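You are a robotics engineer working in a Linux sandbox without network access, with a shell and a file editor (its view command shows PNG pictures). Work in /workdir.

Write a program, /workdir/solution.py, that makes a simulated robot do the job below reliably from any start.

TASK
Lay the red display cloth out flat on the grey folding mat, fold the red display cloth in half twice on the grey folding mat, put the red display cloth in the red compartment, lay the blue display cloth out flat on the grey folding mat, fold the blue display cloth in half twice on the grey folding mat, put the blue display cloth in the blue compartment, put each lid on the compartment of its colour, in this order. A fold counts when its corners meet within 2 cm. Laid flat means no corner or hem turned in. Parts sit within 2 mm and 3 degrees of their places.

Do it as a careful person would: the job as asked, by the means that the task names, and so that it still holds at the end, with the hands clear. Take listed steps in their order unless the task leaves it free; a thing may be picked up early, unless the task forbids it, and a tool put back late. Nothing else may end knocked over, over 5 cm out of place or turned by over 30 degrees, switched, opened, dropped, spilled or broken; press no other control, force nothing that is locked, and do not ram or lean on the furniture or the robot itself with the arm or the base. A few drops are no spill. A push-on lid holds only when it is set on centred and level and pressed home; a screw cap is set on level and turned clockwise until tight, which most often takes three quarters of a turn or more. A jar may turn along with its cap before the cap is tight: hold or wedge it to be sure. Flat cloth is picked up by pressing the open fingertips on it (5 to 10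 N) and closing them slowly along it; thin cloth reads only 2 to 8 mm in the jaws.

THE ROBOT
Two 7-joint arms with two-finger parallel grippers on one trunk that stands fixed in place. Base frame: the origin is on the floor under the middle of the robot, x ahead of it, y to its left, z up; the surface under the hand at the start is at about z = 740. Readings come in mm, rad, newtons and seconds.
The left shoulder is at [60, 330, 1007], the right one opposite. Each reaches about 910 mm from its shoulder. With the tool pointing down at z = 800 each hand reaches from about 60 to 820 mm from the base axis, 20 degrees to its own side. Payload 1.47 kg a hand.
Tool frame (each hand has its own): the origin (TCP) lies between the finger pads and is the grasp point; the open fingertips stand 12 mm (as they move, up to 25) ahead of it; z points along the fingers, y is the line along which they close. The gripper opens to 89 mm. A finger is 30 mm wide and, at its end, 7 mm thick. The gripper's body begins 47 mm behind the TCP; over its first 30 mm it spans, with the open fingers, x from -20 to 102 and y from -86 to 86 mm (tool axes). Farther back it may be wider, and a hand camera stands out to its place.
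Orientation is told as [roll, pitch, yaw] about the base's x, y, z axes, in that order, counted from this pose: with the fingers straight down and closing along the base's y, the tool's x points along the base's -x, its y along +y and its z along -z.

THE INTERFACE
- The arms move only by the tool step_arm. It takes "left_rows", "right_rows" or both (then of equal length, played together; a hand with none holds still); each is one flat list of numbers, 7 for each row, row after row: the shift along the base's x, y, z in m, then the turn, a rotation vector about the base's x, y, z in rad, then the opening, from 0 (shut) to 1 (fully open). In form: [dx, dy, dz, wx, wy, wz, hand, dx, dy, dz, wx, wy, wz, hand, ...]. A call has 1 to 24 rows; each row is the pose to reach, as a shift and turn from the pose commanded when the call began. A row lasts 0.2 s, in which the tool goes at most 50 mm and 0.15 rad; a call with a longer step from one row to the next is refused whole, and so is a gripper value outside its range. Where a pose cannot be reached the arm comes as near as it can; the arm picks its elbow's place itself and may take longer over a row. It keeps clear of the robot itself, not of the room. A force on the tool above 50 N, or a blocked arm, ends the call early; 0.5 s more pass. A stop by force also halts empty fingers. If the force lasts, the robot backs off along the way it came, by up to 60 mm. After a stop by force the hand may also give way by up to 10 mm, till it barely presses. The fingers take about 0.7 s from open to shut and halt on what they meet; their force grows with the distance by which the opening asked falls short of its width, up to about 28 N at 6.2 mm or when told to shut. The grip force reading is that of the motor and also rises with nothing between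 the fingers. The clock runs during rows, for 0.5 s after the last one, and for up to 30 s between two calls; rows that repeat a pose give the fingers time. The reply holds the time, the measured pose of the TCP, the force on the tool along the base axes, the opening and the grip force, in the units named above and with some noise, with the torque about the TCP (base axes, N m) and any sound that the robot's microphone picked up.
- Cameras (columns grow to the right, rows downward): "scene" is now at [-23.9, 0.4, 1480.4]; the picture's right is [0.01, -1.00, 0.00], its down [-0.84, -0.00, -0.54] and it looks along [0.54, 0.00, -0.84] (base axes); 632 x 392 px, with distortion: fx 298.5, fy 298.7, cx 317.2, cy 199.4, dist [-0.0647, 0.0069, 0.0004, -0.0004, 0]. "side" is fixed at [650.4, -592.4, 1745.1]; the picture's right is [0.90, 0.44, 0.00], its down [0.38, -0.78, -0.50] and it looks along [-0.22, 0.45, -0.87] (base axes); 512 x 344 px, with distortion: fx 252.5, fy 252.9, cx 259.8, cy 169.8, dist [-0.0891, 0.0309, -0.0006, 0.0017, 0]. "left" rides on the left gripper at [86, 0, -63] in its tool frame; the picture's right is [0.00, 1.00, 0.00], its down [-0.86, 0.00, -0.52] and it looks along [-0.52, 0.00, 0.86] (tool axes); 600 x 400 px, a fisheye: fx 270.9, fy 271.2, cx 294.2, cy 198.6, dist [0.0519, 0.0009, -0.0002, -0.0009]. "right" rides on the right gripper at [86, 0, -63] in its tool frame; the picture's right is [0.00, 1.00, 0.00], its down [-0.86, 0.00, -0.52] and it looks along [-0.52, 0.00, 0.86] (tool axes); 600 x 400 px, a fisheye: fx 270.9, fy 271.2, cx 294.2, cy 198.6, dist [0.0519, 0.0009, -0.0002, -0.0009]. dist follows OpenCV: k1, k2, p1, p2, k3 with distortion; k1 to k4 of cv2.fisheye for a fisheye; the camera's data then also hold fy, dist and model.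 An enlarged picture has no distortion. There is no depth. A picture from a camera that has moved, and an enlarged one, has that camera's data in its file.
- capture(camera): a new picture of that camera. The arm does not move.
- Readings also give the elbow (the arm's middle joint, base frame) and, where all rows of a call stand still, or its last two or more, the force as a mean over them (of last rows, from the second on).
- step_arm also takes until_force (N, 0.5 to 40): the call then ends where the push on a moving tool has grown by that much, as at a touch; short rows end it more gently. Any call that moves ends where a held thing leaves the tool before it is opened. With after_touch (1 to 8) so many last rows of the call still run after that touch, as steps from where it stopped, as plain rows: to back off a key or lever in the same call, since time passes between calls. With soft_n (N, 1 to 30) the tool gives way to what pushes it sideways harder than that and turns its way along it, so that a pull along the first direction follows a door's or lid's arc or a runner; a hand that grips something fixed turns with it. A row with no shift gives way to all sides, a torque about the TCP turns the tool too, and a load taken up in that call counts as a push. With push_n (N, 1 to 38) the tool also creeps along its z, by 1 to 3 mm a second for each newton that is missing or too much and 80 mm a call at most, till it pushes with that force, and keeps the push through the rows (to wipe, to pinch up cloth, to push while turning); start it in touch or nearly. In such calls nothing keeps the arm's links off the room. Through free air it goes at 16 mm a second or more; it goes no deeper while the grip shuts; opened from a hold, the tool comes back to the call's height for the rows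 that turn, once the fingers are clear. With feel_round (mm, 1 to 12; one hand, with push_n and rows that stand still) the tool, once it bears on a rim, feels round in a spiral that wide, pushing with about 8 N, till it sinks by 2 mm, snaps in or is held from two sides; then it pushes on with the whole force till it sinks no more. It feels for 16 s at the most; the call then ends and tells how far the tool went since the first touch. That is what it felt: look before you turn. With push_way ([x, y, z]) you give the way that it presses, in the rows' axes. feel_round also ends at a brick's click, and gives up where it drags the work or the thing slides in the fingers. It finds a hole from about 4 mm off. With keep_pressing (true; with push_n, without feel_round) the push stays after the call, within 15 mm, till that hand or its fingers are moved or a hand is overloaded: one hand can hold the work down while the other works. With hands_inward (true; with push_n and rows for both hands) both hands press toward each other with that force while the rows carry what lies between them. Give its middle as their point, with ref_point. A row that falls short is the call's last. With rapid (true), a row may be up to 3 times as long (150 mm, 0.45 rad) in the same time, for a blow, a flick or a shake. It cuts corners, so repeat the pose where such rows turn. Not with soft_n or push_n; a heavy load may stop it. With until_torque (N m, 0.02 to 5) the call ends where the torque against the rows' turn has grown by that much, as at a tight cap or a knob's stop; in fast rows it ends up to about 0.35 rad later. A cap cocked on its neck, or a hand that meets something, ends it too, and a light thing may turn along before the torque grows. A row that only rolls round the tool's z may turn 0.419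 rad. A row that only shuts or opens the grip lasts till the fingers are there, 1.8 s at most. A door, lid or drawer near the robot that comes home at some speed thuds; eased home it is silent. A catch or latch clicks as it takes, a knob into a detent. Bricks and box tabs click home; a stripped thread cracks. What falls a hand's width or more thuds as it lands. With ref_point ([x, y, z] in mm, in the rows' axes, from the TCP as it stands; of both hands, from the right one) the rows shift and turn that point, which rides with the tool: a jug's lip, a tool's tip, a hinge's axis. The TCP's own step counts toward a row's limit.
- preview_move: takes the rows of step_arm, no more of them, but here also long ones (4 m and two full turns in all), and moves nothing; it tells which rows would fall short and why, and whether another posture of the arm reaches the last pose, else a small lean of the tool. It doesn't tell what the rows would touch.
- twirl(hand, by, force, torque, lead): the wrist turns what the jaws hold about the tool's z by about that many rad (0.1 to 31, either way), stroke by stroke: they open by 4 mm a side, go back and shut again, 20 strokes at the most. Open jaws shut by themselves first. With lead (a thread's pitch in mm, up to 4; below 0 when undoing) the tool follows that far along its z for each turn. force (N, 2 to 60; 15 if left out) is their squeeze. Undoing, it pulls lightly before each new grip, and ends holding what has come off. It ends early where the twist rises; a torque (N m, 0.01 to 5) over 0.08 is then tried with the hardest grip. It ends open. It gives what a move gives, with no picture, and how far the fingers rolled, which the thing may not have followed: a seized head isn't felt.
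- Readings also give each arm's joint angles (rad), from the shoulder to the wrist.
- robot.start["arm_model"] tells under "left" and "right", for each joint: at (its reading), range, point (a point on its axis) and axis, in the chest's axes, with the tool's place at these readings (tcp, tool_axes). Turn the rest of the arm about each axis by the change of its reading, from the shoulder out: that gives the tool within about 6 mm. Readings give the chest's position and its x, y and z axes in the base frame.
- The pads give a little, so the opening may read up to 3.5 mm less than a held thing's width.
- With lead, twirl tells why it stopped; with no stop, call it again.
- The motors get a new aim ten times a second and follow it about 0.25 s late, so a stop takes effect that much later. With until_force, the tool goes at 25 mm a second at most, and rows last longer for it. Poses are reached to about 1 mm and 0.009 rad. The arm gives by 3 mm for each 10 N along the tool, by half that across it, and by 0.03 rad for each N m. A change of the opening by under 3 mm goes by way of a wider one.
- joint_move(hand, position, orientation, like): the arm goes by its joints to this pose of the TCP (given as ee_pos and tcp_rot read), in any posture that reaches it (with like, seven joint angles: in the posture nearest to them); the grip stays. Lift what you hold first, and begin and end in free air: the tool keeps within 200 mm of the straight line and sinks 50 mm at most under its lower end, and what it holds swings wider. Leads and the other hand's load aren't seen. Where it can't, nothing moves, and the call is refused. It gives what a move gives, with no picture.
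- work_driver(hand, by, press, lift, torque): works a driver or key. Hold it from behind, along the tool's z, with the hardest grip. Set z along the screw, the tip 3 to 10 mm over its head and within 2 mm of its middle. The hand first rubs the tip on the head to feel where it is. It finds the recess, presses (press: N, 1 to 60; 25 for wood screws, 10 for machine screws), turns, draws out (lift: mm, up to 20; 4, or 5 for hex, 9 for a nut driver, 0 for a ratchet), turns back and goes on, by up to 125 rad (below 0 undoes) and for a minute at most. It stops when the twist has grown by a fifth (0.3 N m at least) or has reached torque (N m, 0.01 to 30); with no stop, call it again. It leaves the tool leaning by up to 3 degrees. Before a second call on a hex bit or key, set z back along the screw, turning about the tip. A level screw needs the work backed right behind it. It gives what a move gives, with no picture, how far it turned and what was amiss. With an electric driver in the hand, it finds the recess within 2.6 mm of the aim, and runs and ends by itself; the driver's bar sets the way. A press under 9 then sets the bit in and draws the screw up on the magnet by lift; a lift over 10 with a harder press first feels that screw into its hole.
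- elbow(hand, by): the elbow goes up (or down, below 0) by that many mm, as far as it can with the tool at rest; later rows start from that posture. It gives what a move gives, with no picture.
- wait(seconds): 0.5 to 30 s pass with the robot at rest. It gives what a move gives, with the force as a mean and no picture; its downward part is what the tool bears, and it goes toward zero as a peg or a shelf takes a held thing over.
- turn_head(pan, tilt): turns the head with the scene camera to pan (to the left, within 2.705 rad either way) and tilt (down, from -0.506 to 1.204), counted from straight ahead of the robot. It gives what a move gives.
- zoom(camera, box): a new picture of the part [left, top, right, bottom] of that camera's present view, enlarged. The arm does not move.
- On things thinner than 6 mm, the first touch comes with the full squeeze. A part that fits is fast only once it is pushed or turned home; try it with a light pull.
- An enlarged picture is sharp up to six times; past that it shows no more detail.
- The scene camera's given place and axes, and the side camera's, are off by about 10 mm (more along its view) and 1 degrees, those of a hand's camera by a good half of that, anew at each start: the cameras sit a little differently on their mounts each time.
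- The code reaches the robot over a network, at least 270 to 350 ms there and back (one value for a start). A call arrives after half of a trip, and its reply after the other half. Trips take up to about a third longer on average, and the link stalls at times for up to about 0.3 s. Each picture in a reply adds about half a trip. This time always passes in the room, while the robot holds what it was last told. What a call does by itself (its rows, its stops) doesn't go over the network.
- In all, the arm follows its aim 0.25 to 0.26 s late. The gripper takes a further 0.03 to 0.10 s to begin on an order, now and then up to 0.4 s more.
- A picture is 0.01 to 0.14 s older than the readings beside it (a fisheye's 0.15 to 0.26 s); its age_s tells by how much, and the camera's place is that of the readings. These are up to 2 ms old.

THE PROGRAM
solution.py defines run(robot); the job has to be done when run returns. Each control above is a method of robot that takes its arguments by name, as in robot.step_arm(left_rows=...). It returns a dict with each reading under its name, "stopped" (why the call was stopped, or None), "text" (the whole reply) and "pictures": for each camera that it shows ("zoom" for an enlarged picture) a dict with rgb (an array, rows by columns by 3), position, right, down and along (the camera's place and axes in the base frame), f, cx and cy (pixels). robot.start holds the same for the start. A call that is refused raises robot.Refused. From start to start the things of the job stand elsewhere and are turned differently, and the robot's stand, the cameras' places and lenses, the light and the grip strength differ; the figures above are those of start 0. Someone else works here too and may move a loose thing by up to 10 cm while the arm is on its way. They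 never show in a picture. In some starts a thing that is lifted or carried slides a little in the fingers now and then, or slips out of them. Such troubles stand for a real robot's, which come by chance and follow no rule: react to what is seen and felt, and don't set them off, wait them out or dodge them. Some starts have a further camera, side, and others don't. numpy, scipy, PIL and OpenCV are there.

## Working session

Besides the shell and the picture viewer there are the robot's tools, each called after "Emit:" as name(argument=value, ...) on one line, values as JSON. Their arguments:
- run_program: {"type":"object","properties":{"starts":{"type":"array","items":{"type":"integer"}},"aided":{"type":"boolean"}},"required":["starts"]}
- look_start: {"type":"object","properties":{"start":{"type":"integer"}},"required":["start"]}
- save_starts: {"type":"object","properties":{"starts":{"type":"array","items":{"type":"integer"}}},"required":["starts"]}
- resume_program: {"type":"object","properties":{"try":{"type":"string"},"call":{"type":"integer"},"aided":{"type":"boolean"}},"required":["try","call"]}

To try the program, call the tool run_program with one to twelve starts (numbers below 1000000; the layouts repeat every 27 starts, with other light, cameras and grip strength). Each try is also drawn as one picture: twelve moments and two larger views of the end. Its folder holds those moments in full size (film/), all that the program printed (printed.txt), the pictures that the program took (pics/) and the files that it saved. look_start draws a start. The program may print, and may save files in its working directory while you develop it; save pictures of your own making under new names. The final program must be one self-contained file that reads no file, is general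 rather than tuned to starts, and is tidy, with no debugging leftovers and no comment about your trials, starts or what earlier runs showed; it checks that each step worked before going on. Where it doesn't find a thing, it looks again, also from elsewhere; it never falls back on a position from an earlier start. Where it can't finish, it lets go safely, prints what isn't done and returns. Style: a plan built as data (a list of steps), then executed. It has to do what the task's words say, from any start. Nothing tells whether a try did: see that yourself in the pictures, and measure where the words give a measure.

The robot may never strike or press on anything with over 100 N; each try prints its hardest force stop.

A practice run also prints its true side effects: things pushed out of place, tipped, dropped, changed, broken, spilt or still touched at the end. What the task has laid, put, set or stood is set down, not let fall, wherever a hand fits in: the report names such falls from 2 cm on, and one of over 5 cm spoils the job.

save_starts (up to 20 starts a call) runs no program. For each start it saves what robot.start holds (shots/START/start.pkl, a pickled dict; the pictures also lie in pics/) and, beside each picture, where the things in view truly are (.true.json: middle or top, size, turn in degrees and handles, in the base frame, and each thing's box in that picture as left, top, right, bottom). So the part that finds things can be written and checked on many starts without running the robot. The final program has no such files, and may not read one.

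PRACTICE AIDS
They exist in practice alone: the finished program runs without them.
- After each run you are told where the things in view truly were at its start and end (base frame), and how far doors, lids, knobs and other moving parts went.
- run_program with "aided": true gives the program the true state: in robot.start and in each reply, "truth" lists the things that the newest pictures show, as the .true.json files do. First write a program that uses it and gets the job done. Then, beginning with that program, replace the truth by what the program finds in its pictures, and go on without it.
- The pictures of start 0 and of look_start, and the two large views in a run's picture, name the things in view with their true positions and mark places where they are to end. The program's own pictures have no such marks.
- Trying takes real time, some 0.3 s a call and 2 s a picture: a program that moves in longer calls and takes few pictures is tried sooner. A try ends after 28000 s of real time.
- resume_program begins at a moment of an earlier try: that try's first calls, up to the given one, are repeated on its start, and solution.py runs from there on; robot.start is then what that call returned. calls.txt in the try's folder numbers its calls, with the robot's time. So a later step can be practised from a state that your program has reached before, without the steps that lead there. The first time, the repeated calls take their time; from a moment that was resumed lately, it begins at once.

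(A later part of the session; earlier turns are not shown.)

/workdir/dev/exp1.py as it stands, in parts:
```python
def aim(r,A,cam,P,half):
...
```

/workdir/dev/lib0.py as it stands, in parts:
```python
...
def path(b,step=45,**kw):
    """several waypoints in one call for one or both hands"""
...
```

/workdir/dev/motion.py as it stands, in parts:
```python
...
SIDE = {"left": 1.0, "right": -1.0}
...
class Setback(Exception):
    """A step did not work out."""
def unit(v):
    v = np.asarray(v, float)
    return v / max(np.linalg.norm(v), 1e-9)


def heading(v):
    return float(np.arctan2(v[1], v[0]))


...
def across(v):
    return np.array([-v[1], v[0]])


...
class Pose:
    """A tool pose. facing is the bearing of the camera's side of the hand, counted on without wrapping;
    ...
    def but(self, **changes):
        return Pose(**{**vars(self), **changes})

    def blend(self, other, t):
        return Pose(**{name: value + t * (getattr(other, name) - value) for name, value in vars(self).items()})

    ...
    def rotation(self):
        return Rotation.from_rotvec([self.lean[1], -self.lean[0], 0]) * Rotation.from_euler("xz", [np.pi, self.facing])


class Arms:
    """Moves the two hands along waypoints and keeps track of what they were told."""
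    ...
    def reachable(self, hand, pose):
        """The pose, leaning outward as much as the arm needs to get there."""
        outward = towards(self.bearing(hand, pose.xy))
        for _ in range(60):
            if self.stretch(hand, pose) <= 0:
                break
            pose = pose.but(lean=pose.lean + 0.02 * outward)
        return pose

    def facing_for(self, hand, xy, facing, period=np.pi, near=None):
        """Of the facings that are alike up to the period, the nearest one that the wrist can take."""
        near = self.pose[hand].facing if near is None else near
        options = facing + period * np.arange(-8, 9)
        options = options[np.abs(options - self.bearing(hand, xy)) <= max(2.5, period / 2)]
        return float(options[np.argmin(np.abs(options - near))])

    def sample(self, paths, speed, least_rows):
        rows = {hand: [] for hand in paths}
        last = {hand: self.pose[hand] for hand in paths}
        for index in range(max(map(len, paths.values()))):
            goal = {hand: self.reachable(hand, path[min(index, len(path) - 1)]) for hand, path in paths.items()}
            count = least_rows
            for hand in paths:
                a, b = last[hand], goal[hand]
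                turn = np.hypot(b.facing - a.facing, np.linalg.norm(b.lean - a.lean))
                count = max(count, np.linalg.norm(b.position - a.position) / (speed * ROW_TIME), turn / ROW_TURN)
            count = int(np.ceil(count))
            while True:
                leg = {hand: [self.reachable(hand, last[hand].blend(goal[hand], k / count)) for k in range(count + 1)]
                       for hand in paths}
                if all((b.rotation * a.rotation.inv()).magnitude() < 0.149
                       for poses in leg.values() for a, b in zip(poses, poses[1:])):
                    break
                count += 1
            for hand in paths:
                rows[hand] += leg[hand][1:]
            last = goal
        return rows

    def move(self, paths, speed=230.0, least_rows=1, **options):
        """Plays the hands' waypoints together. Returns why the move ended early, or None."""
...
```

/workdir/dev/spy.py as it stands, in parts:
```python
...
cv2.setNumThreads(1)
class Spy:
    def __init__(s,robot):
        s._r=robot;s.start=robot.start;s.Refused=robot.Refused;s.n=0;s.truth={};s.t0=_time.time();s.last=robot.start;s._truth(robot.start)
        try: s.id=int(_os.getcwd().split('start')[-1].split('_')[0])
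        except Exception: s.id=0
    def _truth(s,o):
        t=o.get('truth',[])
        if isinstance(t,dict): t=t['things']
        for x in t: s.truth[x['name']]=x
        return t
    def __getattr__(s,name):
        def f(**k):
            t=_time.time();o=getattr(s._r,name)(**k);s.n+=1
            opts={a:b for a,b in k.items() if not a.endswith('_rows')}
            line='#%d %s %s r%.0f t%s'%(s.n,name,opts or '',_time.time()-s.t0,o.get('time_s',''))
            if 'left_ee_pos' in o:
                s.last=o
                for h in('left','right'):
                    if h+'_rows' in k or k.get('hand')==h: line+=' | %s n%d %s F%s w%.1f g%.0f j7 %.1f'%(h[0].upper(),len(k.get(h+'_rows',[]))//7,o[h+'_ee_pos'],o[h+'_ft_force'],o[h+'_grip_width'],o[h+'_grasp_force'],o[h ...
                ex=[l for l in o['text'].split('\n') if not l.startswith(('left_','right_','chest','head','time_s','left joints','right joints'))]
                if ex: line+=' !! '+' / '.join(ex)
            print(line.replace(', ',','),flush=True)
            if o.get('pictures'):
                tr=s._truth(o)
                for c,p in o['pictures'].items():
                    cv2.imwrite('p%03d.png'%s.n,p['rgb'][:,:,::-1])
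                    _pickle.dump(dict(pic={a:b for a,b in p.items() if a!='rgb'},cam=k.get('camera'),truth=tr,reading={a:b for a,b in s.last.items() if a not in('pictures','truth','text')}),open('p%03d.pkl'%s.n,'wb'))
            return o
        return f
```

View /workdir/pics/m.png

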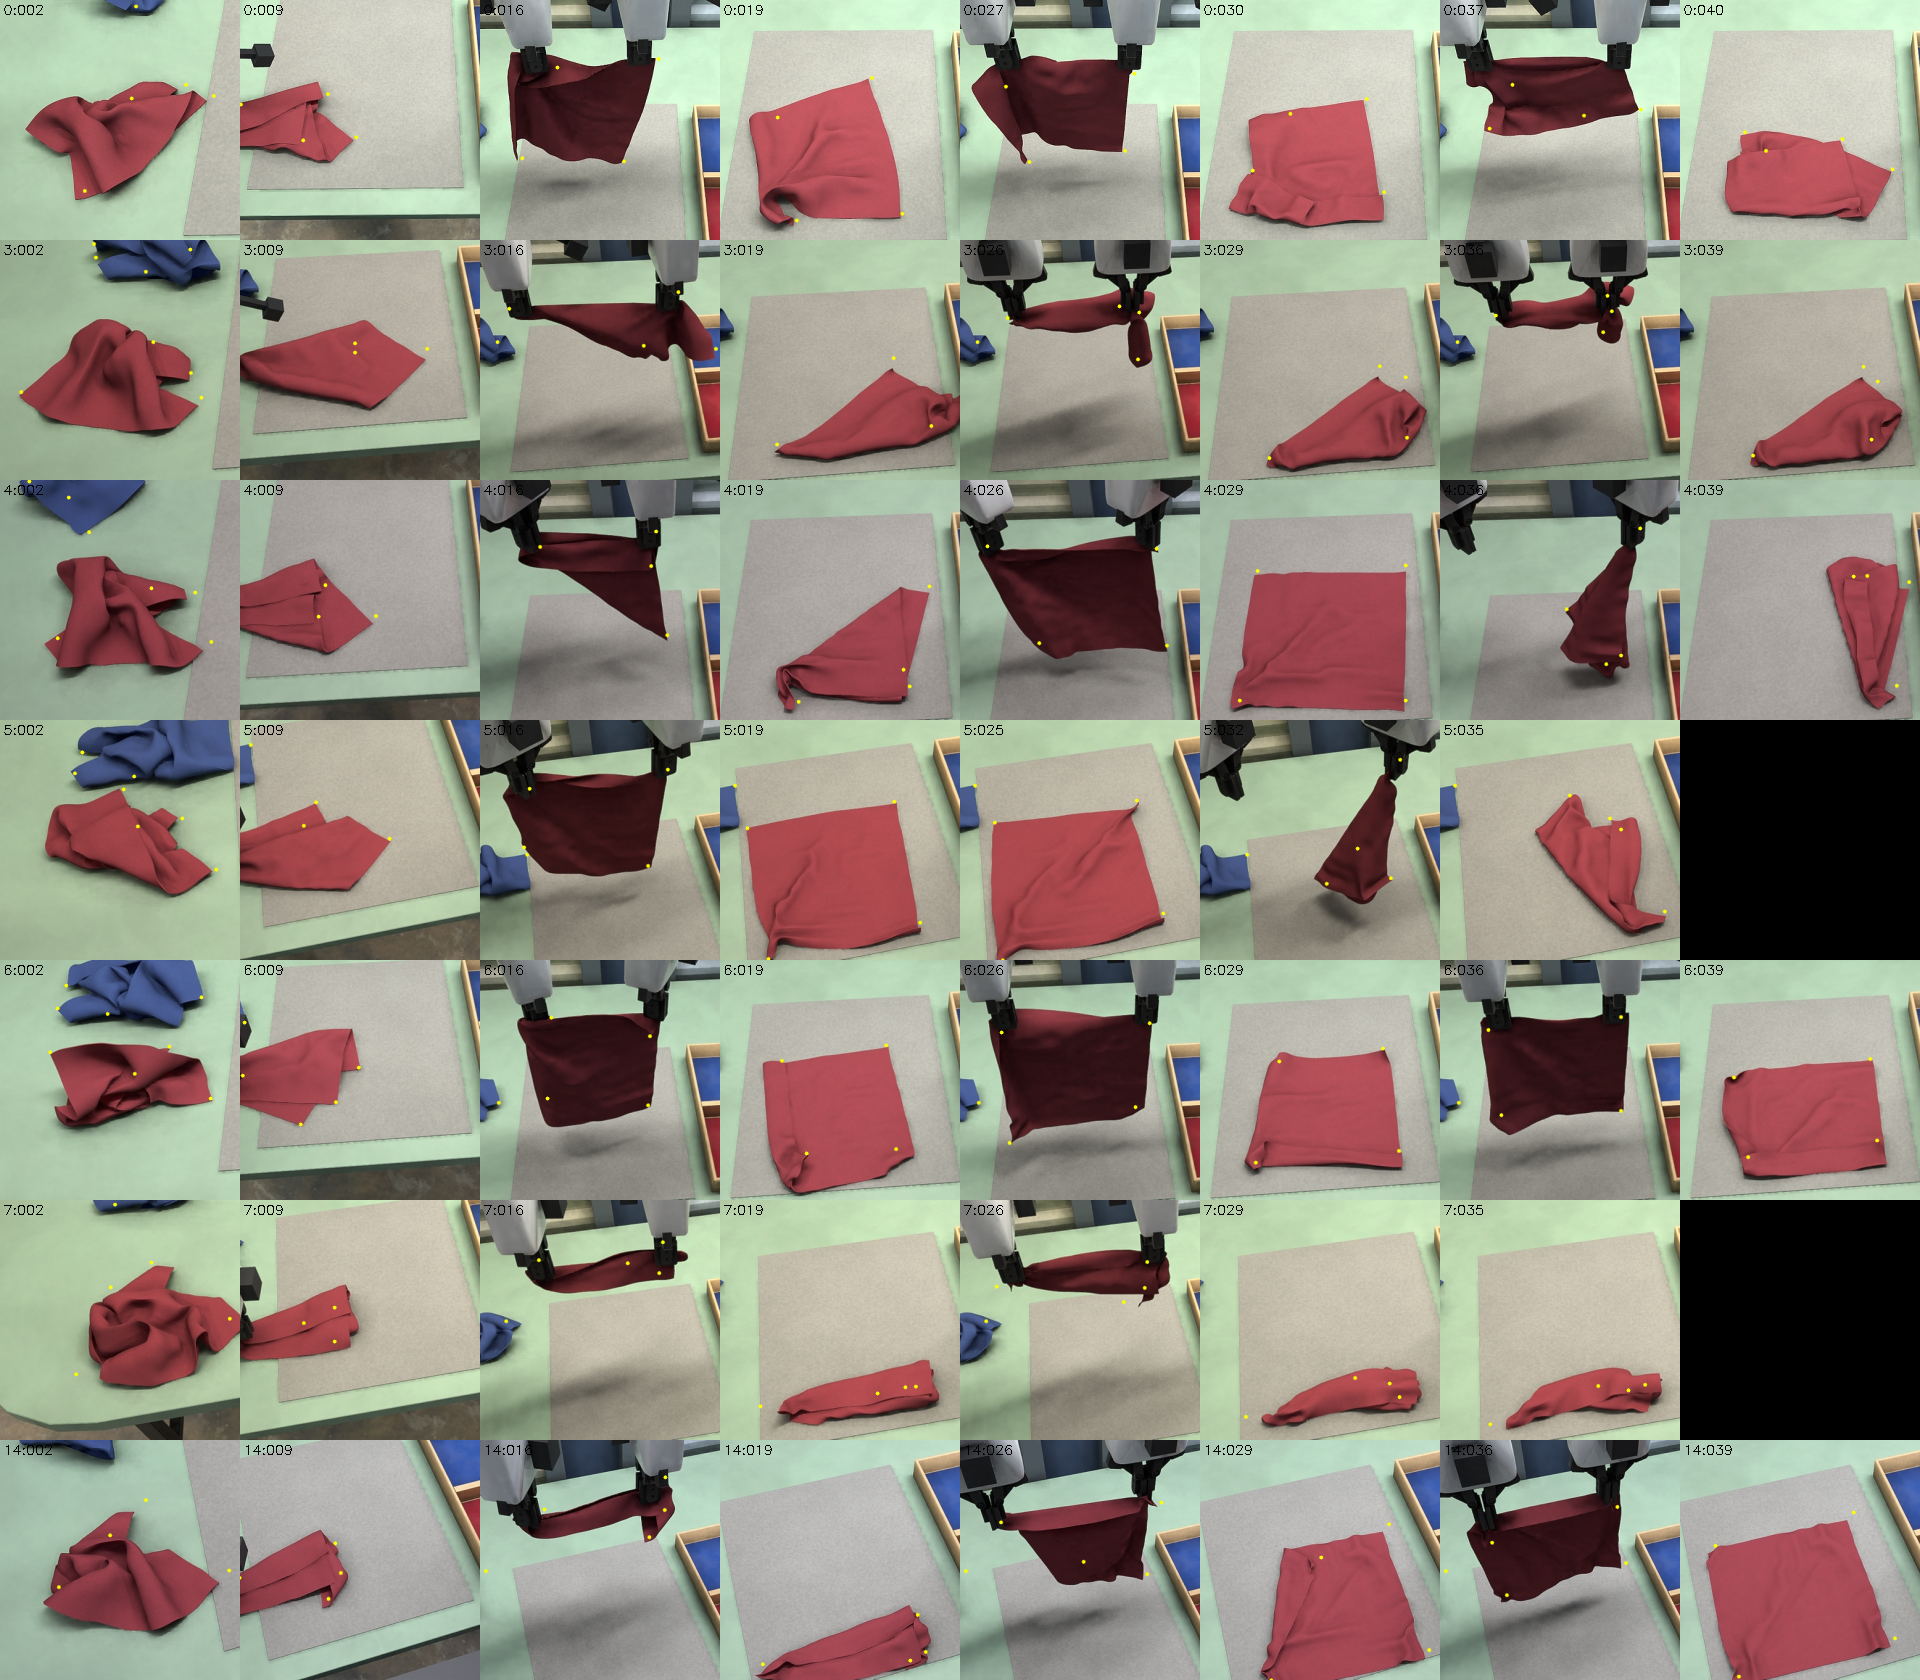

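```bash
cd /workdir; ls -la --time-style=full-iso runs/ runs/005_start2 runs/005_start0 | head -80; tail -n 12 runs/005_start2/printed.txt | cut -c1-330; tail -3 runs/005_start2/calls.txt; ps aux | head -20
```

```text
runs/:
total 72
drwxr-xr-x 18 agent agent 4096 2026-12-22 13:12:27.601788891 +0000 .
drwxr-xr-x  7 agent agent 4096 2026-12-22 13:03:13.989768657 +0000 ..
drwxr-xr-x  4 agent agent 4096 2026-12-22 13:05:25.073773448 +0000 003_start0
drwxr-xr-x  4 agent agent 4096 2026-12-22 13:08:26.921780094 +0000 004_start0
drwxr-xr-x  4 agent agent 4096 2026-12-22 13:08:05.405779308 +0000 004_start1
drwxr-xr-x  4 agent agent 4096 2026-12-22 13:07:41.145778421 +0000 004_start4
drwxr-xr-x  4 agent agent 4096 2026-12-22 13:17:16.097799435 +0000 005_start0
drwxr-xr-x  4 agent agent 4096 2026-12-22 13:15:59.365796631 +0000 005_start1
drwxr-xr-x  4 agent agent 4096 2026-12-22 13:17:14.701799384 +0000 005_start14
drwxr-xr-x  4 agent agent 4096 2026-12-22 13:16:59.305798821 +0000 005_start19
drwxr-xr-x  4 agent agent 4096 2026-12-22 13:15:07.973794752 +0000 005_start2
drwxr-xr-x  4 agent agent 4096 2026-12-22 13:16:26.469797621 +0000 005_start3
drwxr-xr-x  4 agent agent 4096 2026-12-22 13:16:12.417797108 +0000 005_start4
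drwxr-xr-x  4 agent agent 4096 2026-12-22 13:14:50.381794109 +0000 005_start5
drwxr-xr-x  4 agent agent 4096 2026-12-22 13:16:24.853797562 +0000 005_start6
drwxr-xr-x  4 agent agent 4096 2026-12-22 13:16:45.909798332 +0000 005_start7
drwxr-xr-x  4 agent agent 4096 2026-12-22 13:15:34.461795720 +0000 005_start8
drwxr-xr-x  4 agent agent 4096 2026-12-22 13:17:05.609799052 +0000 005_start9

runs/005_start0:
total 4412
drwxr-xr-x  4 agent agent    4096 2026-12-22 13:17:16.097799435 +0000 .
drwxr-xr-x 18 agent agent    4096 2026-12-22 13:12:27.601788891 +0000 ..
-rw-r--r--  1 agent agent     726 1970-01-01 00:00:00.000000000 +0000 calls.txt
drwxr-xr-x  2 agent agent    4096 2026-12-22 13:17:16.077799434 +0000 film
-rw-r--r--  1 agent agent 1618955 1970-01-01 00:00:00.000000000 +0000 film.png
-rw-r--r--  1 agent agent    3013 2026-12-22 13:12:07.344151218 +0000 p002.pkl
-rw-r--r--  1 agent agent  307201 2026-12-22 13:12:07.341788150 +0000 p002.png
-rw-r--r--  1 agent agent    2941 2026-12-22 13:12:54.505637626 +0000 p009.pkl
-rw-r--r--  1 agent agent  364091 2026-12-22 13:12:54.501789874 +0000 p009.png
-rw-r--r--  1 agent agent    3387 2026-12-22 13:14:06.263053589 +0000 p016.pkl
-rw-r--r--  1 agent agent  352180 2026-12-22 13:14:06.257792497 +0000 p016.png
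-rw-r--r--  1 agent agent    3013 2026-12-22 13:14:28.481166275 +0000 p019.pkl
-rw-r--r--  1 agent agent  357586 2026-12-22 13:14:28.477793309 +0000 p019.png
-rw-r--r--  1 agent agent    3339 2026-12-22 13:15:10.587124195 +0000 p027.pkl
-rw-r--r--  1 agent agent  352984 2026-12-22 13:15:10.581794848 +0000 p027.png
-rw-r--r--  1 agent agent    3013 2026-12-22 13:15:34.981553091 +0000 p030.pkl
-rw-r--r--  1 agent agent  355993 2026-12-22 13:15:34.977795739 +0000 p030.png
-rw-r--r--  1 agent agent    3339 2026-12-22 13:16:45.201725756 +0000 p037.pkl
-rw-r--r--  1 agent agent  353921 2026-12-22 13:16:45.197798306 +0000 p037.png
-rw-r--r--  1 agent agent    3013 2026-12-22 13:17:06.324916647 +0000 p040.pkl
-rw-r--r--  1 agent agent  357503 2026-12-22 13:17:06.321799078 +0000 p040.png
drwxr-xr-x  2 agent agent    4096 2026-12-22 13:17:06.301770628 +0000 pics
-rw-r--r--  1 agent agent    6630 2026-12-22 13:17:06.324916647 +0000 printed.txt
-rw-r--r--  1 agent agent   13400 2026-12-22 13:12:01.316936937 +0000 solution.py

runs/005_start2:
total 1832
drwxr-xr-x  4 agent agent   4096 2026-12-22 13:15:07.973794752 +0000 .
drwxr-xr-x 18 agent agent   4096 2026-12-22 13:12:27.601788891 +0000 ..
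drwxr-xr-x  2 agent agent   4096 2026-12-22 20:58:04.404789987 +0000 .link
-rw-r--r--  1 agent agent   3013 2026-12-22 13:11:25.419824436 +0000 p002.pkl
-rw-r--r--  1 agent agent 264730 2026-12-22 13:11:25.417786618 +0000 p002.png
-rw-r--r--  1 agent agent   2941 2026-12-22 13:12:31.917518023 +0000 p009.pkl
-rw-r--r--  1 agent agent 316707 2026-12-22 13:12:31.913789048 +0000 p009.png
-rw-r--r--  1 agent agent   2959 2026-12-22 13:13:19.618519750 +0000 p014.pkl
-rw-r--r--  1 agent agent 295217 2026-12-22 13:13:19.613790792 +0000 p014.png
-rw-r--r--  1 agent agent   2959 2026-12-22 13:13:54.367148418 +0000 p019.pkl
-rw-r--r--  1 agent agent 294192 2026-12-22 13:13:54.361792062 +0000 p019.png
-rw-r--r--  1 agent agent   3030 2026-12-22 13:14:49.473401214 +0000 p026.pkl
-rw-r--r--  1 agent agent 313879 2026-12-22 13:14:49.469794076 +0000 p026.png
-rw-r--r--  1 agent agent   3030 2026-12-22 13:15:07.976272281 +0000 p029.pkl
-rw-r--r--  1 agent agent 312189 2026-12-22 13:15:07.973794752 +0000 p029.png
drwxr-xr-x  2 agent agent   4096 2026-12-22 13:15:07.941663703 +0000 pics
-rw-r--r--  1 agent agent   5211 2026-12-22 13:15:07.976272281 +0000 printed.txt
-rw-r--r--  1 agent agent  13400 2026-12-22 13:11:20.228990576 +0000 solution.py
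#23 step_arm  r182 t68.3 | R n3 [530.5,212.4,805.1] F[-0.2,-3.9,12.7] w0.1 g16 j7 -0.2 !! stops so far: 8
   PINCH 0 {'right': False}
#24 step_arm  r191 t71.7 | L n9 [509.9,181.1,1034.8] F[-0.5,0.6,-0.5] w2.3 g20 j7 2.2 | R n9 [520.3,-4.9,1065.9] F[-0.1,-0.2,-0.2] w0.1 g16 j7 -0.7 !! stops so far: 8
#25 step_arm {'until_force': 3} r207 t77.8 | L n10 [510.2,293.5,1038.5] F[-0.4,0.2,0.2] w2.3 g21 j7 2.0 | R n10 [520.7,-119.1,1067.3] F[-0.3,-0.8,0.0] w0.1 g16 j7 -0.9 !! stops so far: 8
   SPAN 380.0
#26 zoom {'camera': 'scene','box': [217,114,364,262]} r208 t
   TRUTH [[520.0, 317.0, 741.0], [444.0, 293.0, 829.0], [513.0, 273.0, 1016.0], [534.0, 260.0, 879.0]] 0.09 sides [150. 119. 200. 139.] top 1054.0
#27 step_arm  r219 t81.6 | L n20 [778.9,290.4,1019.9] F[0.7,0.0,0.0] w2.3 g21 j7 2.0 | R n20 [810.7,-115.2,1047.7] F[0.3,-0.1,-0.8] w0.1 g16 j7 -1.1 !! left hand out of reach,approached as far as the arm can: row 8 (row 8: the arm is stretched; short by 19.0 mm and 0.017 rad) / stops so far: 8
#28 step_arm  r226 t86.7 | L n17 [592.0,414.8,899.9] F[-0.5,0.4,-0.7] w44.9 g0 j7 1.6 | R n17 [588.7,-245.3,900.2] F[0.8,-1.1,-0.2] w44.0 g0 j7 -1.2 !! stops so far: 8
#29 zoom {'camera': 'scene','box': [234,140,350,256]} r227 t
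   TRUTH [[741.0, 293.0, 741.0], [719.0, 292.0, 743.0], [796.0, 233.0, 747.0], [796.0, 268.0, 741.0]] 0.19 sides [60. 22. 97. 36.] top 800.0
   KIND 1 [array([784., 240.]), array([784., 261.])]
USER       PID %CPU %MEM    VSZ   RSS TTY      STAT START   TIME COMMAND
root         1  0.2  0.3  65292 12892 ?        S<Ll 12:49   1:00 /process_api --firecracker-init --addr 0.0.0.0:2024 --max-ws-buffer-size 32768 --block-local-connections --log-vsock-port 5002 --control-vsock-port 5001 --listen-vsock-port 2024 --tcp-readiness-only --auth-required
root         2  0.0  0.0      0     0 ?        S    12:49   0:00 [kthreadd]
root         3  0.0  0.0      0     0 ?        S    12:49   0:00 [pool_workqueue_release]
root         4  0.0  0.0      0     0 ?        I<   12:49   0:00 [kworker/R-rcu_gp]
root         5  0.0  0.0      0     0 ?        I<   12:49   0:00 [kworker/R-sync_wq]
root         6  0.0  0.0      0     0 ?        I<   12:49   0:00 [kworker/R-kvfree_rcu_reclaim]
root         7  0.0  0.0      0     0 ?        I<   12:49   0:00 [kworker/R-slub_flushwq]
root         8  0.0  0.0      0     0 ?        I<   12:49   0:00 [kworker/R-netns]
root        10  0.0  0.0      0     0 ?        I<   12:49   0:00 [kworker/0:0H-kblockd]
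root        12  0.0  0.0      0     0 ?        I    12:49   0:00 [kworker/u8:0-ext4-rsv-conversion]
root        13  0.0  0.0      0     0 ?        I<   12:49   0:00 [kworker/R-mm_percpu_wq]
root        14  0.0  0.0      0     0 ?        S    12:49   0:00 [ksoftirqd/0]
root        15  0.0  0.0      0     0 ?        I    12:49   0:01 [rcu_preempt]
root        16  0.0  0.0      0     0 ?        S    12:49   0:00 [rcu_exp_par_gp_kthread_worker/0]
root        17  0.0  0.0      0     0 ?        S    12:49   0:00 [rcu_exp_gp_kthread_worker]
root        18  0.0  0.0      0     0 ?        S    12:49   0:00 [migration/0]
root        19  0.0  0.0      0     0 ?        I<   12:49   0:00 [kworker/R-vmap_drain]
root        20  0.0  0.0      0     0 ?        I<   12:49   0:00 [kworker/R-vmap_drain_helpers]
root        21  0.0  0.0      0     0 ?        S    12:49   0:00 [cpuhp/0]tail: cannot open 'runs/005_start2/calls.txt' for reading: No such file or directory
```

```bash
cd /workdir && cat > /tmp/t.py <<'E'
import sys,pickle;sys.path.insert(0,'dev')
from motion import *
class R: start=pickle.load(open('shots/2/start.pkl','rb'))
A=Arms(R)
A.pose={'left':Pose([590,416],900,1.0),'right':Pose([590,-244],900,1.4)}
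for f in(0,1.57,-1.57):
    print(f,len(A.sample({'right':[Pose([784,261],850,f),Pose([784,261],777,f)]},230,1)['right']),flush=True)
E
timeout 20 python3 /tmp/t.py; echo rc $?; ps aux --sort=-%cpu | head -4 | cut -c1-150; grep -h -E "stopped in|stops so" runs/005_start{1,2,8,19}/printed.txt | grep -v "as much as was asked" | grep "stopped in" | sed 's/.*!!//' | cut -c1-200 | sort | uniq -c
```

```text
rc 124
USER       PID %CPU %MEM    VSZ   RSS TTY      STAT START   TIME COMMAND
root         1  0.2  0.3  65288 12920 ?        S<Ll 12:49   1:00 /process_api --firecracker-init --addr 0.0.0.0:2024 --max-ws-buffer-size 32768 --bloc
root      1664  0.1  0.0      0     0 ?        I    20:58   0:00 [kdamond.0]
      1  stops so far: 1 / stopped in row 24 (right hand): the arm was blocked (hand on the other arm); the commanded pose is now the measured one
      1  stops so far: 1,the hardest at 52 N / stopped in row 22 (right hand): the force on the tool passed its limit at 52 N (the readings are from after the stop) (hand on the other arm); the commanded pose
      1  stops so far: 1,the hardest at 57 N / stopped in row 3 (right hand): the force on the tool passed its limit at 57 N (the readings are from after the stop) (hand on the other arm); the commanded pose 
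      1  stops so far: 2 / stopped in row 7 (right hand): the arm was blocked (hand on the other arm); the commanded pose is now the measured one
      1  stops so far: 2,the hardest at 57 N / stopped in row 1 (right hand): the force on the tool passed its limit at 56 N (the readings are from after the stop) (hand on the other arm); the commanded pose 
      1  stops so far: 2,the hardest at 60 N / stopped in row 1 (left hand): the force on the tool passed its limit at 50 N (the readings are from after the stop); the commanded pose is now the measured one
      1  stops so far: 2,the hardest at 65 N / stopped in row 17 (right hand): the force on the tool passed its limit at 65 N (the readings are from after the stop); the commanded pose is now the measured one
      1  stops so far: 2,the hardest at 65 N / stopped in row 3 (right hand): the held thing left the tool; the commanded pose is now the measured one
      1  stops so far: 3 / stopped in row 4 (right hand): the arm was blocked (hand on the other arm); the commanded pose is now the measured one
      1  stops so far: 4 / stopped in row 10 (right hand): the arm was blocked (hand on the other arm); the commanded pose is now the measured one
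      1  stops so far: 5 / stopped in row 7 (right hand): the arm was blocked (hand on the other arm); the commanded pose is now the measured one
      1  stops so far: 6 / stopped in row 4 (right hand): the arm was blocked (hand on the other arm); the commanded pose is now the measured one
      1  stops so far: 7 / stopped in row 10 (right hand): the arm was blocked (hand on the other arm); the commanded pose is now the measured one
      1  stops so far: 8 / stopped in row 7 (right hand): the arm was blocked (hand on the other arm); the commanded pose is now the measured one
      1  the left wrist leant on something,up to 30 N / stops so far: 1,the hardest at 60 N / stopped in row 6 (right hand): the force on the tool passed its limit at 60 N (the readings are from after the sto
```

```bash
cd /workdir && python3 - <<'E'
import re,glob
for f in sorted(glob.glob('runs/005_*/printed.txt')):
    L=open(f).read().split('\n');s=f.split('start')[1].split('/')[0]
    if s in('1','2','8','19'):continue
    def g(l):
        return float(re.search(r' t([\d.]+)',l).group(1)),{m[0]:(m[1].split(',')[2],m[2].split(',')[2],m[3],m[4]) for m in re.findall(r'\| (.) n\d+ \[(.*?)\] F\[(.*?)\] w([\d.]+) g(\d+)',l)}
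    for i,l in enumerate(L):
        if 'PINCH' in l:
            try: a,b,c,d=g(L[i-3]),g(L[i-2]),g(L[i-1]),g(L[i+1])
            except: continue
            for h in b[1]:
                print(s,l.split()[1],h,'dt %.1f'%(b[0]-a[0]),'z,F',a[1][h][:2],'->',b[1][h],'lift',c[1][h][2:],'later',d[1].get(h,'----')[2:])
E
```

```text
0 0 L dt 3.9 z,F ('765.7', '1.9') -> ('766.5', '4.3', '2.1', '28') lift ('2.1', '28') later ('2.1', '27')
0 0 R dt 17.1 z,F ('790.9', '34.3') -> ('791.2', '33.9', '1.9', '28') lift ('1.9', '28') later ('1.9', '27')
0 0 L dt 9.0 z,F ('767.7', '3.2') -> ('768.9', '5.1', '9.9', '21') lift ('9.9', '21') later ('9.9', '20')
0 0 R dt 9.0 z,F ('767.8', '3.8') -> ('768.5', '3.8', '2.4', '28') lift ('2.4', '28') later ('2.4', '28')
0 0 L dt 8.5 z,F ('769.0', '9.4') -> ('769.9', '7.4', '7.4', '11') lift ('3.3', '27') later ('3.3', '27')
0 0 R dt 8.5 z,F ('767.5', '2.9') -> ('768.8', '3.1', '2.6', '28') lift ('2.6', '28') later ('2.6', '27')
14 0 L dt 3.1 z,F ('765.4', '3.3') -> ('766.7', '7.9', '2.8', '26') lift ('2.8', '26') later ('2.8', '26')
14 0 R dt 3.4 z,F ('770.0', '7.6') -> ('772.6', '11.4', '8.8', '22') lift ('7.9', '19') later ('7.9', '20')
14 0 L dt 3.8 z,F ('768.2', '7.7') -> ('769.0', '8.2', '1.7', '26') lift ('1.4', '26') later ('1.4', '25')
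14 0 R dt 3.8 z,F ('769.9', '11.6') -> ('771.4', '10.4', '2.3', '21') lift ('2.3', '21') later ('2.3', '22')
14 0 L dt 8.5 z,F ('767.8', '7.8') -> ('769.2', '8.7', '7.6', '7') lift ('6.4', '4') later ('1.9', '26')
14 0 R dt 8.5 z,F ('767.8', '1.7') -> ('768.9', '0.4', '5.8', '3') lift ('6.3', '3') later ('2.2', '25')
3 1 L dt 2.3 z,F ('765.1', '3.2') -> ('766.3', '3.7', '2.4', '28') lift ('2.4', '28') later ('2.4', '28')
3 1 R dt 5.9 z,F ('768.9', '3.6') -> ('770.8', '5.5', '4.2', '10') lift ('3.4', '9') later ('3.4', '9')
3 1 L dt 1.5 z,F ('768.4', '3.2') -> ('769.3', '4.2', '2.2', '28') lift ('2.2', '28') later ('2.2', '28')
3 1 R dt 1.5 z,F ('769.6', '6.2') -> ('771.3', '6.9', '6.5', '27') lift ('5.4', '28') later ('5.4', '28')
3 1 L dt 5.9 z,F ('768.5', '5.1') -> ('769.2', '3.7', '3.8', '8') lift ('3.8', '8') later ('3.5', '28')
3 1 R dt 5.9 z,F ('769.2', '7.0') -> ('771.3', '7.2', '7.4', '22') lift ('6.4', '20') later ('6.6', '21')
4 0 L dt 8.8 z,F ('765.5', '4.8') -> ('767.1', '6.9', '8.4', '10') lift ('3.4', '28') later ('3.4', '28')
4 0 R dt 3.6 z,F ('768.8', '3.1') -> ('769.9', '4.1', '3.1', '28') lift ('3.1', '28') later ('3.1', '28')
4 0 L dt 8.4 z,F ('767.7', '14.0') -> ('769.1', '16.5', '6.8', '8') lift ('1.4', '28') later ('1.4', '28')
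4 0 R dt 8.4 z,F ('769.2', '6.8') -> ('770.2', '8.7', '4.9', '4') lift ('1.8', '28') later ('1.8', '28')
4 0 L dt 3.6 z,F ('767.8', '2.6') -> ('768.3', '2.6', '1.3', '28') lift ('1.3', '28') later ('0.7', '28')
4 0 R dt 3.6 z,F ('767.9', '1.2') -> ('768.2', '1.9', '2.2', '28') lift ('2.2', '27') later ('2.2', '28')
5 1 L dt 5.8 z,F ('765.4', '0.8') -> ('766.2', '2.7', '2.7', '7') lift ('2.7', '6') later ('2.7', '6')
5 1 R dt 5.9 z,F ('767.1', '2.6') -> ('768.1', '3.0', '2.5', '11') lift ('2.5', '12') later ('2.5', '11')
5 1 L dt 1.7 z,F ('768.4', '0.3') -> ('768.5', '0.9', '0.2', '23') lift ('0.2', '23') later ('44.9', '0')
5 1 R dt 1.7 z,F ('767.7', '3.0') -> ('768.4', '2.0', '2.3', '28') lift ('2.3', '27') later ('44.3', '0')
5 1 L dt 5.8 z,F ('768.0', '4.9') -> ('768.4', '5.2', '1.6', '6') lift ('1.6', '6') later ('1.3', '5')
5 1 R dt 5.8 z,F ('767.4', '3.6') -> ('768.0', '4.0', '2.5', '28') lift ('2.5', '28') later ('2.5', '28')
6 0 L dt 8.6 z,F ('765.5', '0.5') -> ('766.1', '3.2', '2.7', '26') lift ('2.7', '26') later ('2.7', '26')
6 0 R dt 3.8 z,F ('767.8', '1.7') -> ('769.0', '3.3', '1.5', '22') lift ('1.5', '22') later ('0.6', '22')
6 0 L dt 3.7 z,F ('768.3', '1.8') -> ('768.8', '2.0', '2.1', '27') lift ('2.1', '26') later ('2.1', '25')
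6 0 R dt 3.7 z,F ('767.6', '5.7') -> ('768.2', '4.9', '2.5', '26') lift ('2.5', '26') later ('2.5', '26')
6 0 L dt 3.8 z,F ('769.0', '3.2') -> ('769.8', '3.7', '9.5', '22') lift ('9.5', '23') later ('8.9', '21')
6 0 R dt 3.8 z,F ('767.8', '2.1') -> ('768.3', '2.8', '2.5', '26') lift ('2.5', '26') later ('2.5', '26')
7 1 L dt 6.0 z,F ('765.1', '2.2') -> ('766.0', '6.4', '3.0', '10') lift ('3.0', '12') later ('3.0', '12')
7 1 R dt 2.1 z,F ('771.2', '6.0') -> ('773.7', '10.7', '8.3', '27') lift ('8.0', '26') later ('8.0', '25')
7 1 L dt 3.0 z,F ('768.8', '5.8') -> ('769.9', '8.7', '2.7', '27') lift ('2.7', '27') later ('2.7', '28')
7 1 R dt 3.0 z,F ('772.7', '15.1') -> ('774.6', '17.7', '10.8', '26') lift ('5.9', '13') later ('5.9', '12')
7 1 L dt 1.9 z,F ('767.5', '4.5') -> ('767.9', '4.1', '0.0', '20') lift ('0.0', '20') later ('43.9', '0')
7 1 R dt 1.9 z,F ('769.4', '7.8') -> ('772.4', '12.4', '11.2', '28') lift ('10.8', '27') later ('44.6', '0')
9 1 L dt 1.6 z,F ('765.5', '2.6') -> ('766.9', '6.9', '2.6', '28') lift ('2.6', '28') later ('2.6', '28')
9 1 R dt 5.8 z,F ('769.2', '4.1') -> ('771.0', '5.3', '4.2', '10') lift ('4.2', '10') later ('4.2', '10')
9 1 L dt 2.0 z,F ('768.3', '10.1') -> ('769.3', '1.5', '2.3', '25') lift ('2.3', '24') later ('5.7', '28')
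9 1 R dt 2.0 z,F ('769.3', '8.6') -> ('772.0', '7.3', '10.7', '25') lift ('10.0', '23') later ('8.1', '18')
9 1 L dt 5.8 z,F ('768.7', '3.1') -> ('769.7', '3.2', '4.0', '10') lift ('3.5', '9') later ('3.3', '28')
9 1 R dt 5.8 z,F ('768.9', '3.4') -> ('770.8', '5.0', '4.2', '27') lift ('3.9', '28') later ('3.1', '28')
```

```bash
cd /workdir && python3 - <<'E'
s=open('dev/motion.py').read()
a=s.index("            count = int(np.ceil(count))\n");b=s.index("            for hand in paths:\n                rows[hand] +=")
s=s[:a]+'''            for count in int(np.ceil(count)) + np.array([0, 1, 2, 4, 8]):
                leg = {hand: [last[hand]] + [self.reachable(hand, last[hand].blend(goal[hand], (k + 1) / count))
                                             for k in range(count)] for hand in paths}
                if all((b.rotation * a.rotation.inv()).magnitude() < 0.149
                       for poses in leg.values() for a, b in zip(poses, poses[1:])):
                    break
'''+s[b:]
s=s.replace('''                break
            pose = pose.but(lean=pose.lean + 0.02 * outward)
        return pose
''','''                return pose
            pose = pose.but(lean=pose.lean + 0.02 * outward)
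        raise Setback(f"the {hand} hand cannot reach {np.round(pose.position)}")
''')
open('dev/motion.py','w').write(s)
s=open('dev/spy.py').read()
s=s.replace("class Spy:\n    def __init__(s,robot):\n",'''import signal as _signal, threading as _threading, builtins as _builtins
class Watchdog(BaseException): pass
def _alarm(*a): raise Watchdog()
_log=open('log.txt','w')
def print(*a,**k): _builtins.print(*a,file=_log,flush=True)
class Spy:
    def __init__(s,robot,limit=900):
        _signal.signal(_signal.SIGALRM,_alarm);_signal.alarm(limit)
        t=_threading.Timer(limit+60,lambda:_os._exit(3));t.daemon=True;t.start()
''')
open('dev/spy.py','w').write(s)
e=open('dev/exp1.py').read();open('dev/aim.py','w').write(e[:e.index('ZT=')])
E
grep -n "while" dev/motion.py dev/spy.py
cat > dev/exp2.py <<'E'
ZT=768.5
def run(robot):
    r=Spy(robot,800);A=Arms(r);N='red display cloth'
    def oc():
        t=r.truth[N];c=np.array(t['own_corners']);print('   TRUTH',c.tolist(),t['lies_open'],'sides',np.round(np.linalg.norm(c-np.roll(c,1,0),axis=1)),'top',t['top_z']);return c
    def close(h): r.zoom(camera=h,box=[244,200,344,300])
    def scene(): r.zoom(camera='scene',box=[197,127,342,272]);return oc()
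    def pinch(sp,inner,outer,stay,tilt=.05):
        # sp: hand->(hem point, inward normal, facing hint)
        ps={};pe={}
        for h,(q,n,fh) in sp.items():
            f=A.facing_for(h,q,heading(n)+np.pi/2,near=fh)
            ps[h]=Pose(q+n*((inner+outer)/2-26*tilt),ZT,f,n*tilt,inner-outer)
            pe[h]=ps[h].but(xy=q+n*(inner*stay+outer*(1-stay)-26*tilt),opening=0,z=ZT-2.5)
        A.move({h:[p.but(z=830),p.but(z=ZT+6)] for h,p in ps.items()})
        A.move({h:[ps[h].but(z=ZT-2.5),pe[h]] for h in ps},least_rows=4)
        return pe
    c=scene()
    def far(c):
        e=unit((c[3]-c[0])[:2]);n=across(e)
        return {'left':(c[3][:2]-e*14,n,1.57),'right':(c[0][:2]+e*14,n,-1.57)},n
    for V in [(20,-10,1),(30,-8,1),(12,-10,1),(22,-4,0),(42,4,1)]:
        print('VARIANT',V)
        sp,n=far(c);pe=pinch(sp,*V)
        A.move({h:[p.but(z=ZT+40,xy=p.xy+n*15)] for h,p in pe.items()},speed=100)
        close('left');close('right');oc()
        A.move({h:[p.but(z=ZT+3),p.but(z=ZT+3,opening=50,xy=p.xy-n*15),p.but(z=ZT+50,opening=50,xy=p.xy-n*15)] for h,p in pe.items()},speed=100)
        c=scene()
    sp,n=far(c);pe=pinch(sp,20,-10,1)
    e=unit((c[2]-c[1])[:2]);tg={'left':c[2][:2]-e*14-n*20,'right':c[1][:2]+e*14-n*20}
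    A.move({h:[p.but(xy=p.xy+(tg[h]-p.xy)*t,z=ZT+z) for t,z in((.08,30),(.3,75),(.55,90),(.8,55),(1,10))] for h,p in pe.items()},speed=150)
    close('left');close('right');oc()
    A.move({h:[p.but(opening=50,xy=p.xy+n*15),p.but(z=ZT+100,opening=50,xy=p.xy+n*15),p.but(z=900,opening=50,xy=p.xy+[0,SIDE[h]*200])] for h,p in A.pose.items()})
    c=scene()
    q=(c[2]+c[3])[:2]/2-n*60;q2=(c[0]+c[1])[:2]/2-n*60;n2=unit(q2-q)
    p=pinch({'left':(q,n2,0)},24,-12,1,.1)['left'];tg=q2-n2*24
    A.move({'left':[p.but(xy=p.xy+(tg-p.xy)*t,z=ZT+z) for t,z in((.08,30),(.3,75),(.55,90),(.8,55),(1,12))]},speed=150)
    close('left');oc();p=A.pose['left']
    A.move({'left':[p.but(opening=50,xy=p.xy+n2*15),p.but(z=ZT+100,opening=50,xy=p.xy+n2*15),p.but(z=900,opening=50,xy=p.xy+[0,350])]})
    c=scene()
    p=pinch({'right':(q2,-n2,0)},28,-14,1,.15)['right']
    A.move({'right':[p.but(z=ZT+170,xy=p.xy-n2*60)]},speed=120)
    close('right');oc();scene();p=A.pose['right']
    A.move({'right':[p.but(z=ZT+110,xy=p.xy-n2*40),p.but(z=ZT+10,xy=p.xy+n2*70),p.but(z=ZT+10,xy=p.xy+n2*85,opening=50),p.but(z=900,xy=p.xy+n2*200,opening=50)]},speed=120)
    scene()
E
cat dev/motion.py dev/spy.py dev/exp2.py > solution.py; sed -n 26,30p runs/005_start4/calls.txt
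```

```text
26 75.9 s zoom
27 80.4 s step_arm
28 84.1 s step_arm
29 84.5 s zoom
30 88.8 s step_arm
```

Emit:
resume_program(try="005_start4", call=28, aided=true)

```text
start 4: the program ran to its end; ended at 174 s after 56 calls; force stops 1, the hardest at 50 N; side effects: none; picture: runs/006_start4/film.png
truly, at the start (base frame, mm): red display cloth middle [428.0, 343.0, 761.0], its own corners [[455.0, 323.0, 741.0], [434.0, 263.0, 758.0], [375.0, 241.0, 744.0], [394.0, 419.0, 742.0]], 24% lying open; grey folding mat top [490.0, 86.0, 742.0], turned -90.0 degrees; red compartment top [387.0, -197.0, 746.0], turned -90.0 degrees; blue display cloth middle [621.0, 428.0, 761.0], its own corners [[603.0, 453.0, 742.0], [625.0, 504.0, 753.0], [720.0, 486.0, 741.0], [545.0, 415.0, 741.0]], 22% lying open; blue compartment top [563.0, -197.0, 746.0], turned -90.0 degrees; red box lid middle [598.0, -419.0, 756.0], turned 156.0 degrees; blue box lid middle [378.0, -419.0, 756.0], turned -90.0 degrees; cloth box middle [475.0, -197.0, 762.0], turned -90.0 degrees
truly, at the end (base frame, mm): red display cloth middle [375.0, 17.0, 747.0], its own corners [[319.0, -37.0, 743.0], [314.0, -26.0, 743.0], [303.0, -20.0, 755.0], [314.0, -47.0, 743.0]], 26% lying open; grey folding mat top [490.0, 86.0, 742.0], turned -90.0 degrees; red compartment top [387.0, -197.0, 746.0], turned -90.0 degrees; blue display cloth middle [621.0, 428.0, 761.0], its own corners [[603.0, 453.0, 742.0], [625.0, 504.0, 753.0], [720.0, 486.0, 741.0], [545.0, 415.0, 741.0]], 22% lying open; blue compartment top [563.0, -197.0, 746.0], turned -90.0 degrees; red box lid middle [598.0, -419.0, 756.0], turned 156.0 degrees; blue box lid middle [378.0, -419.0, 756.0],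 turned -90.0 degrees; cloth box middle [475.0, -197.0, 762.0], turned -90.0 degrees
```

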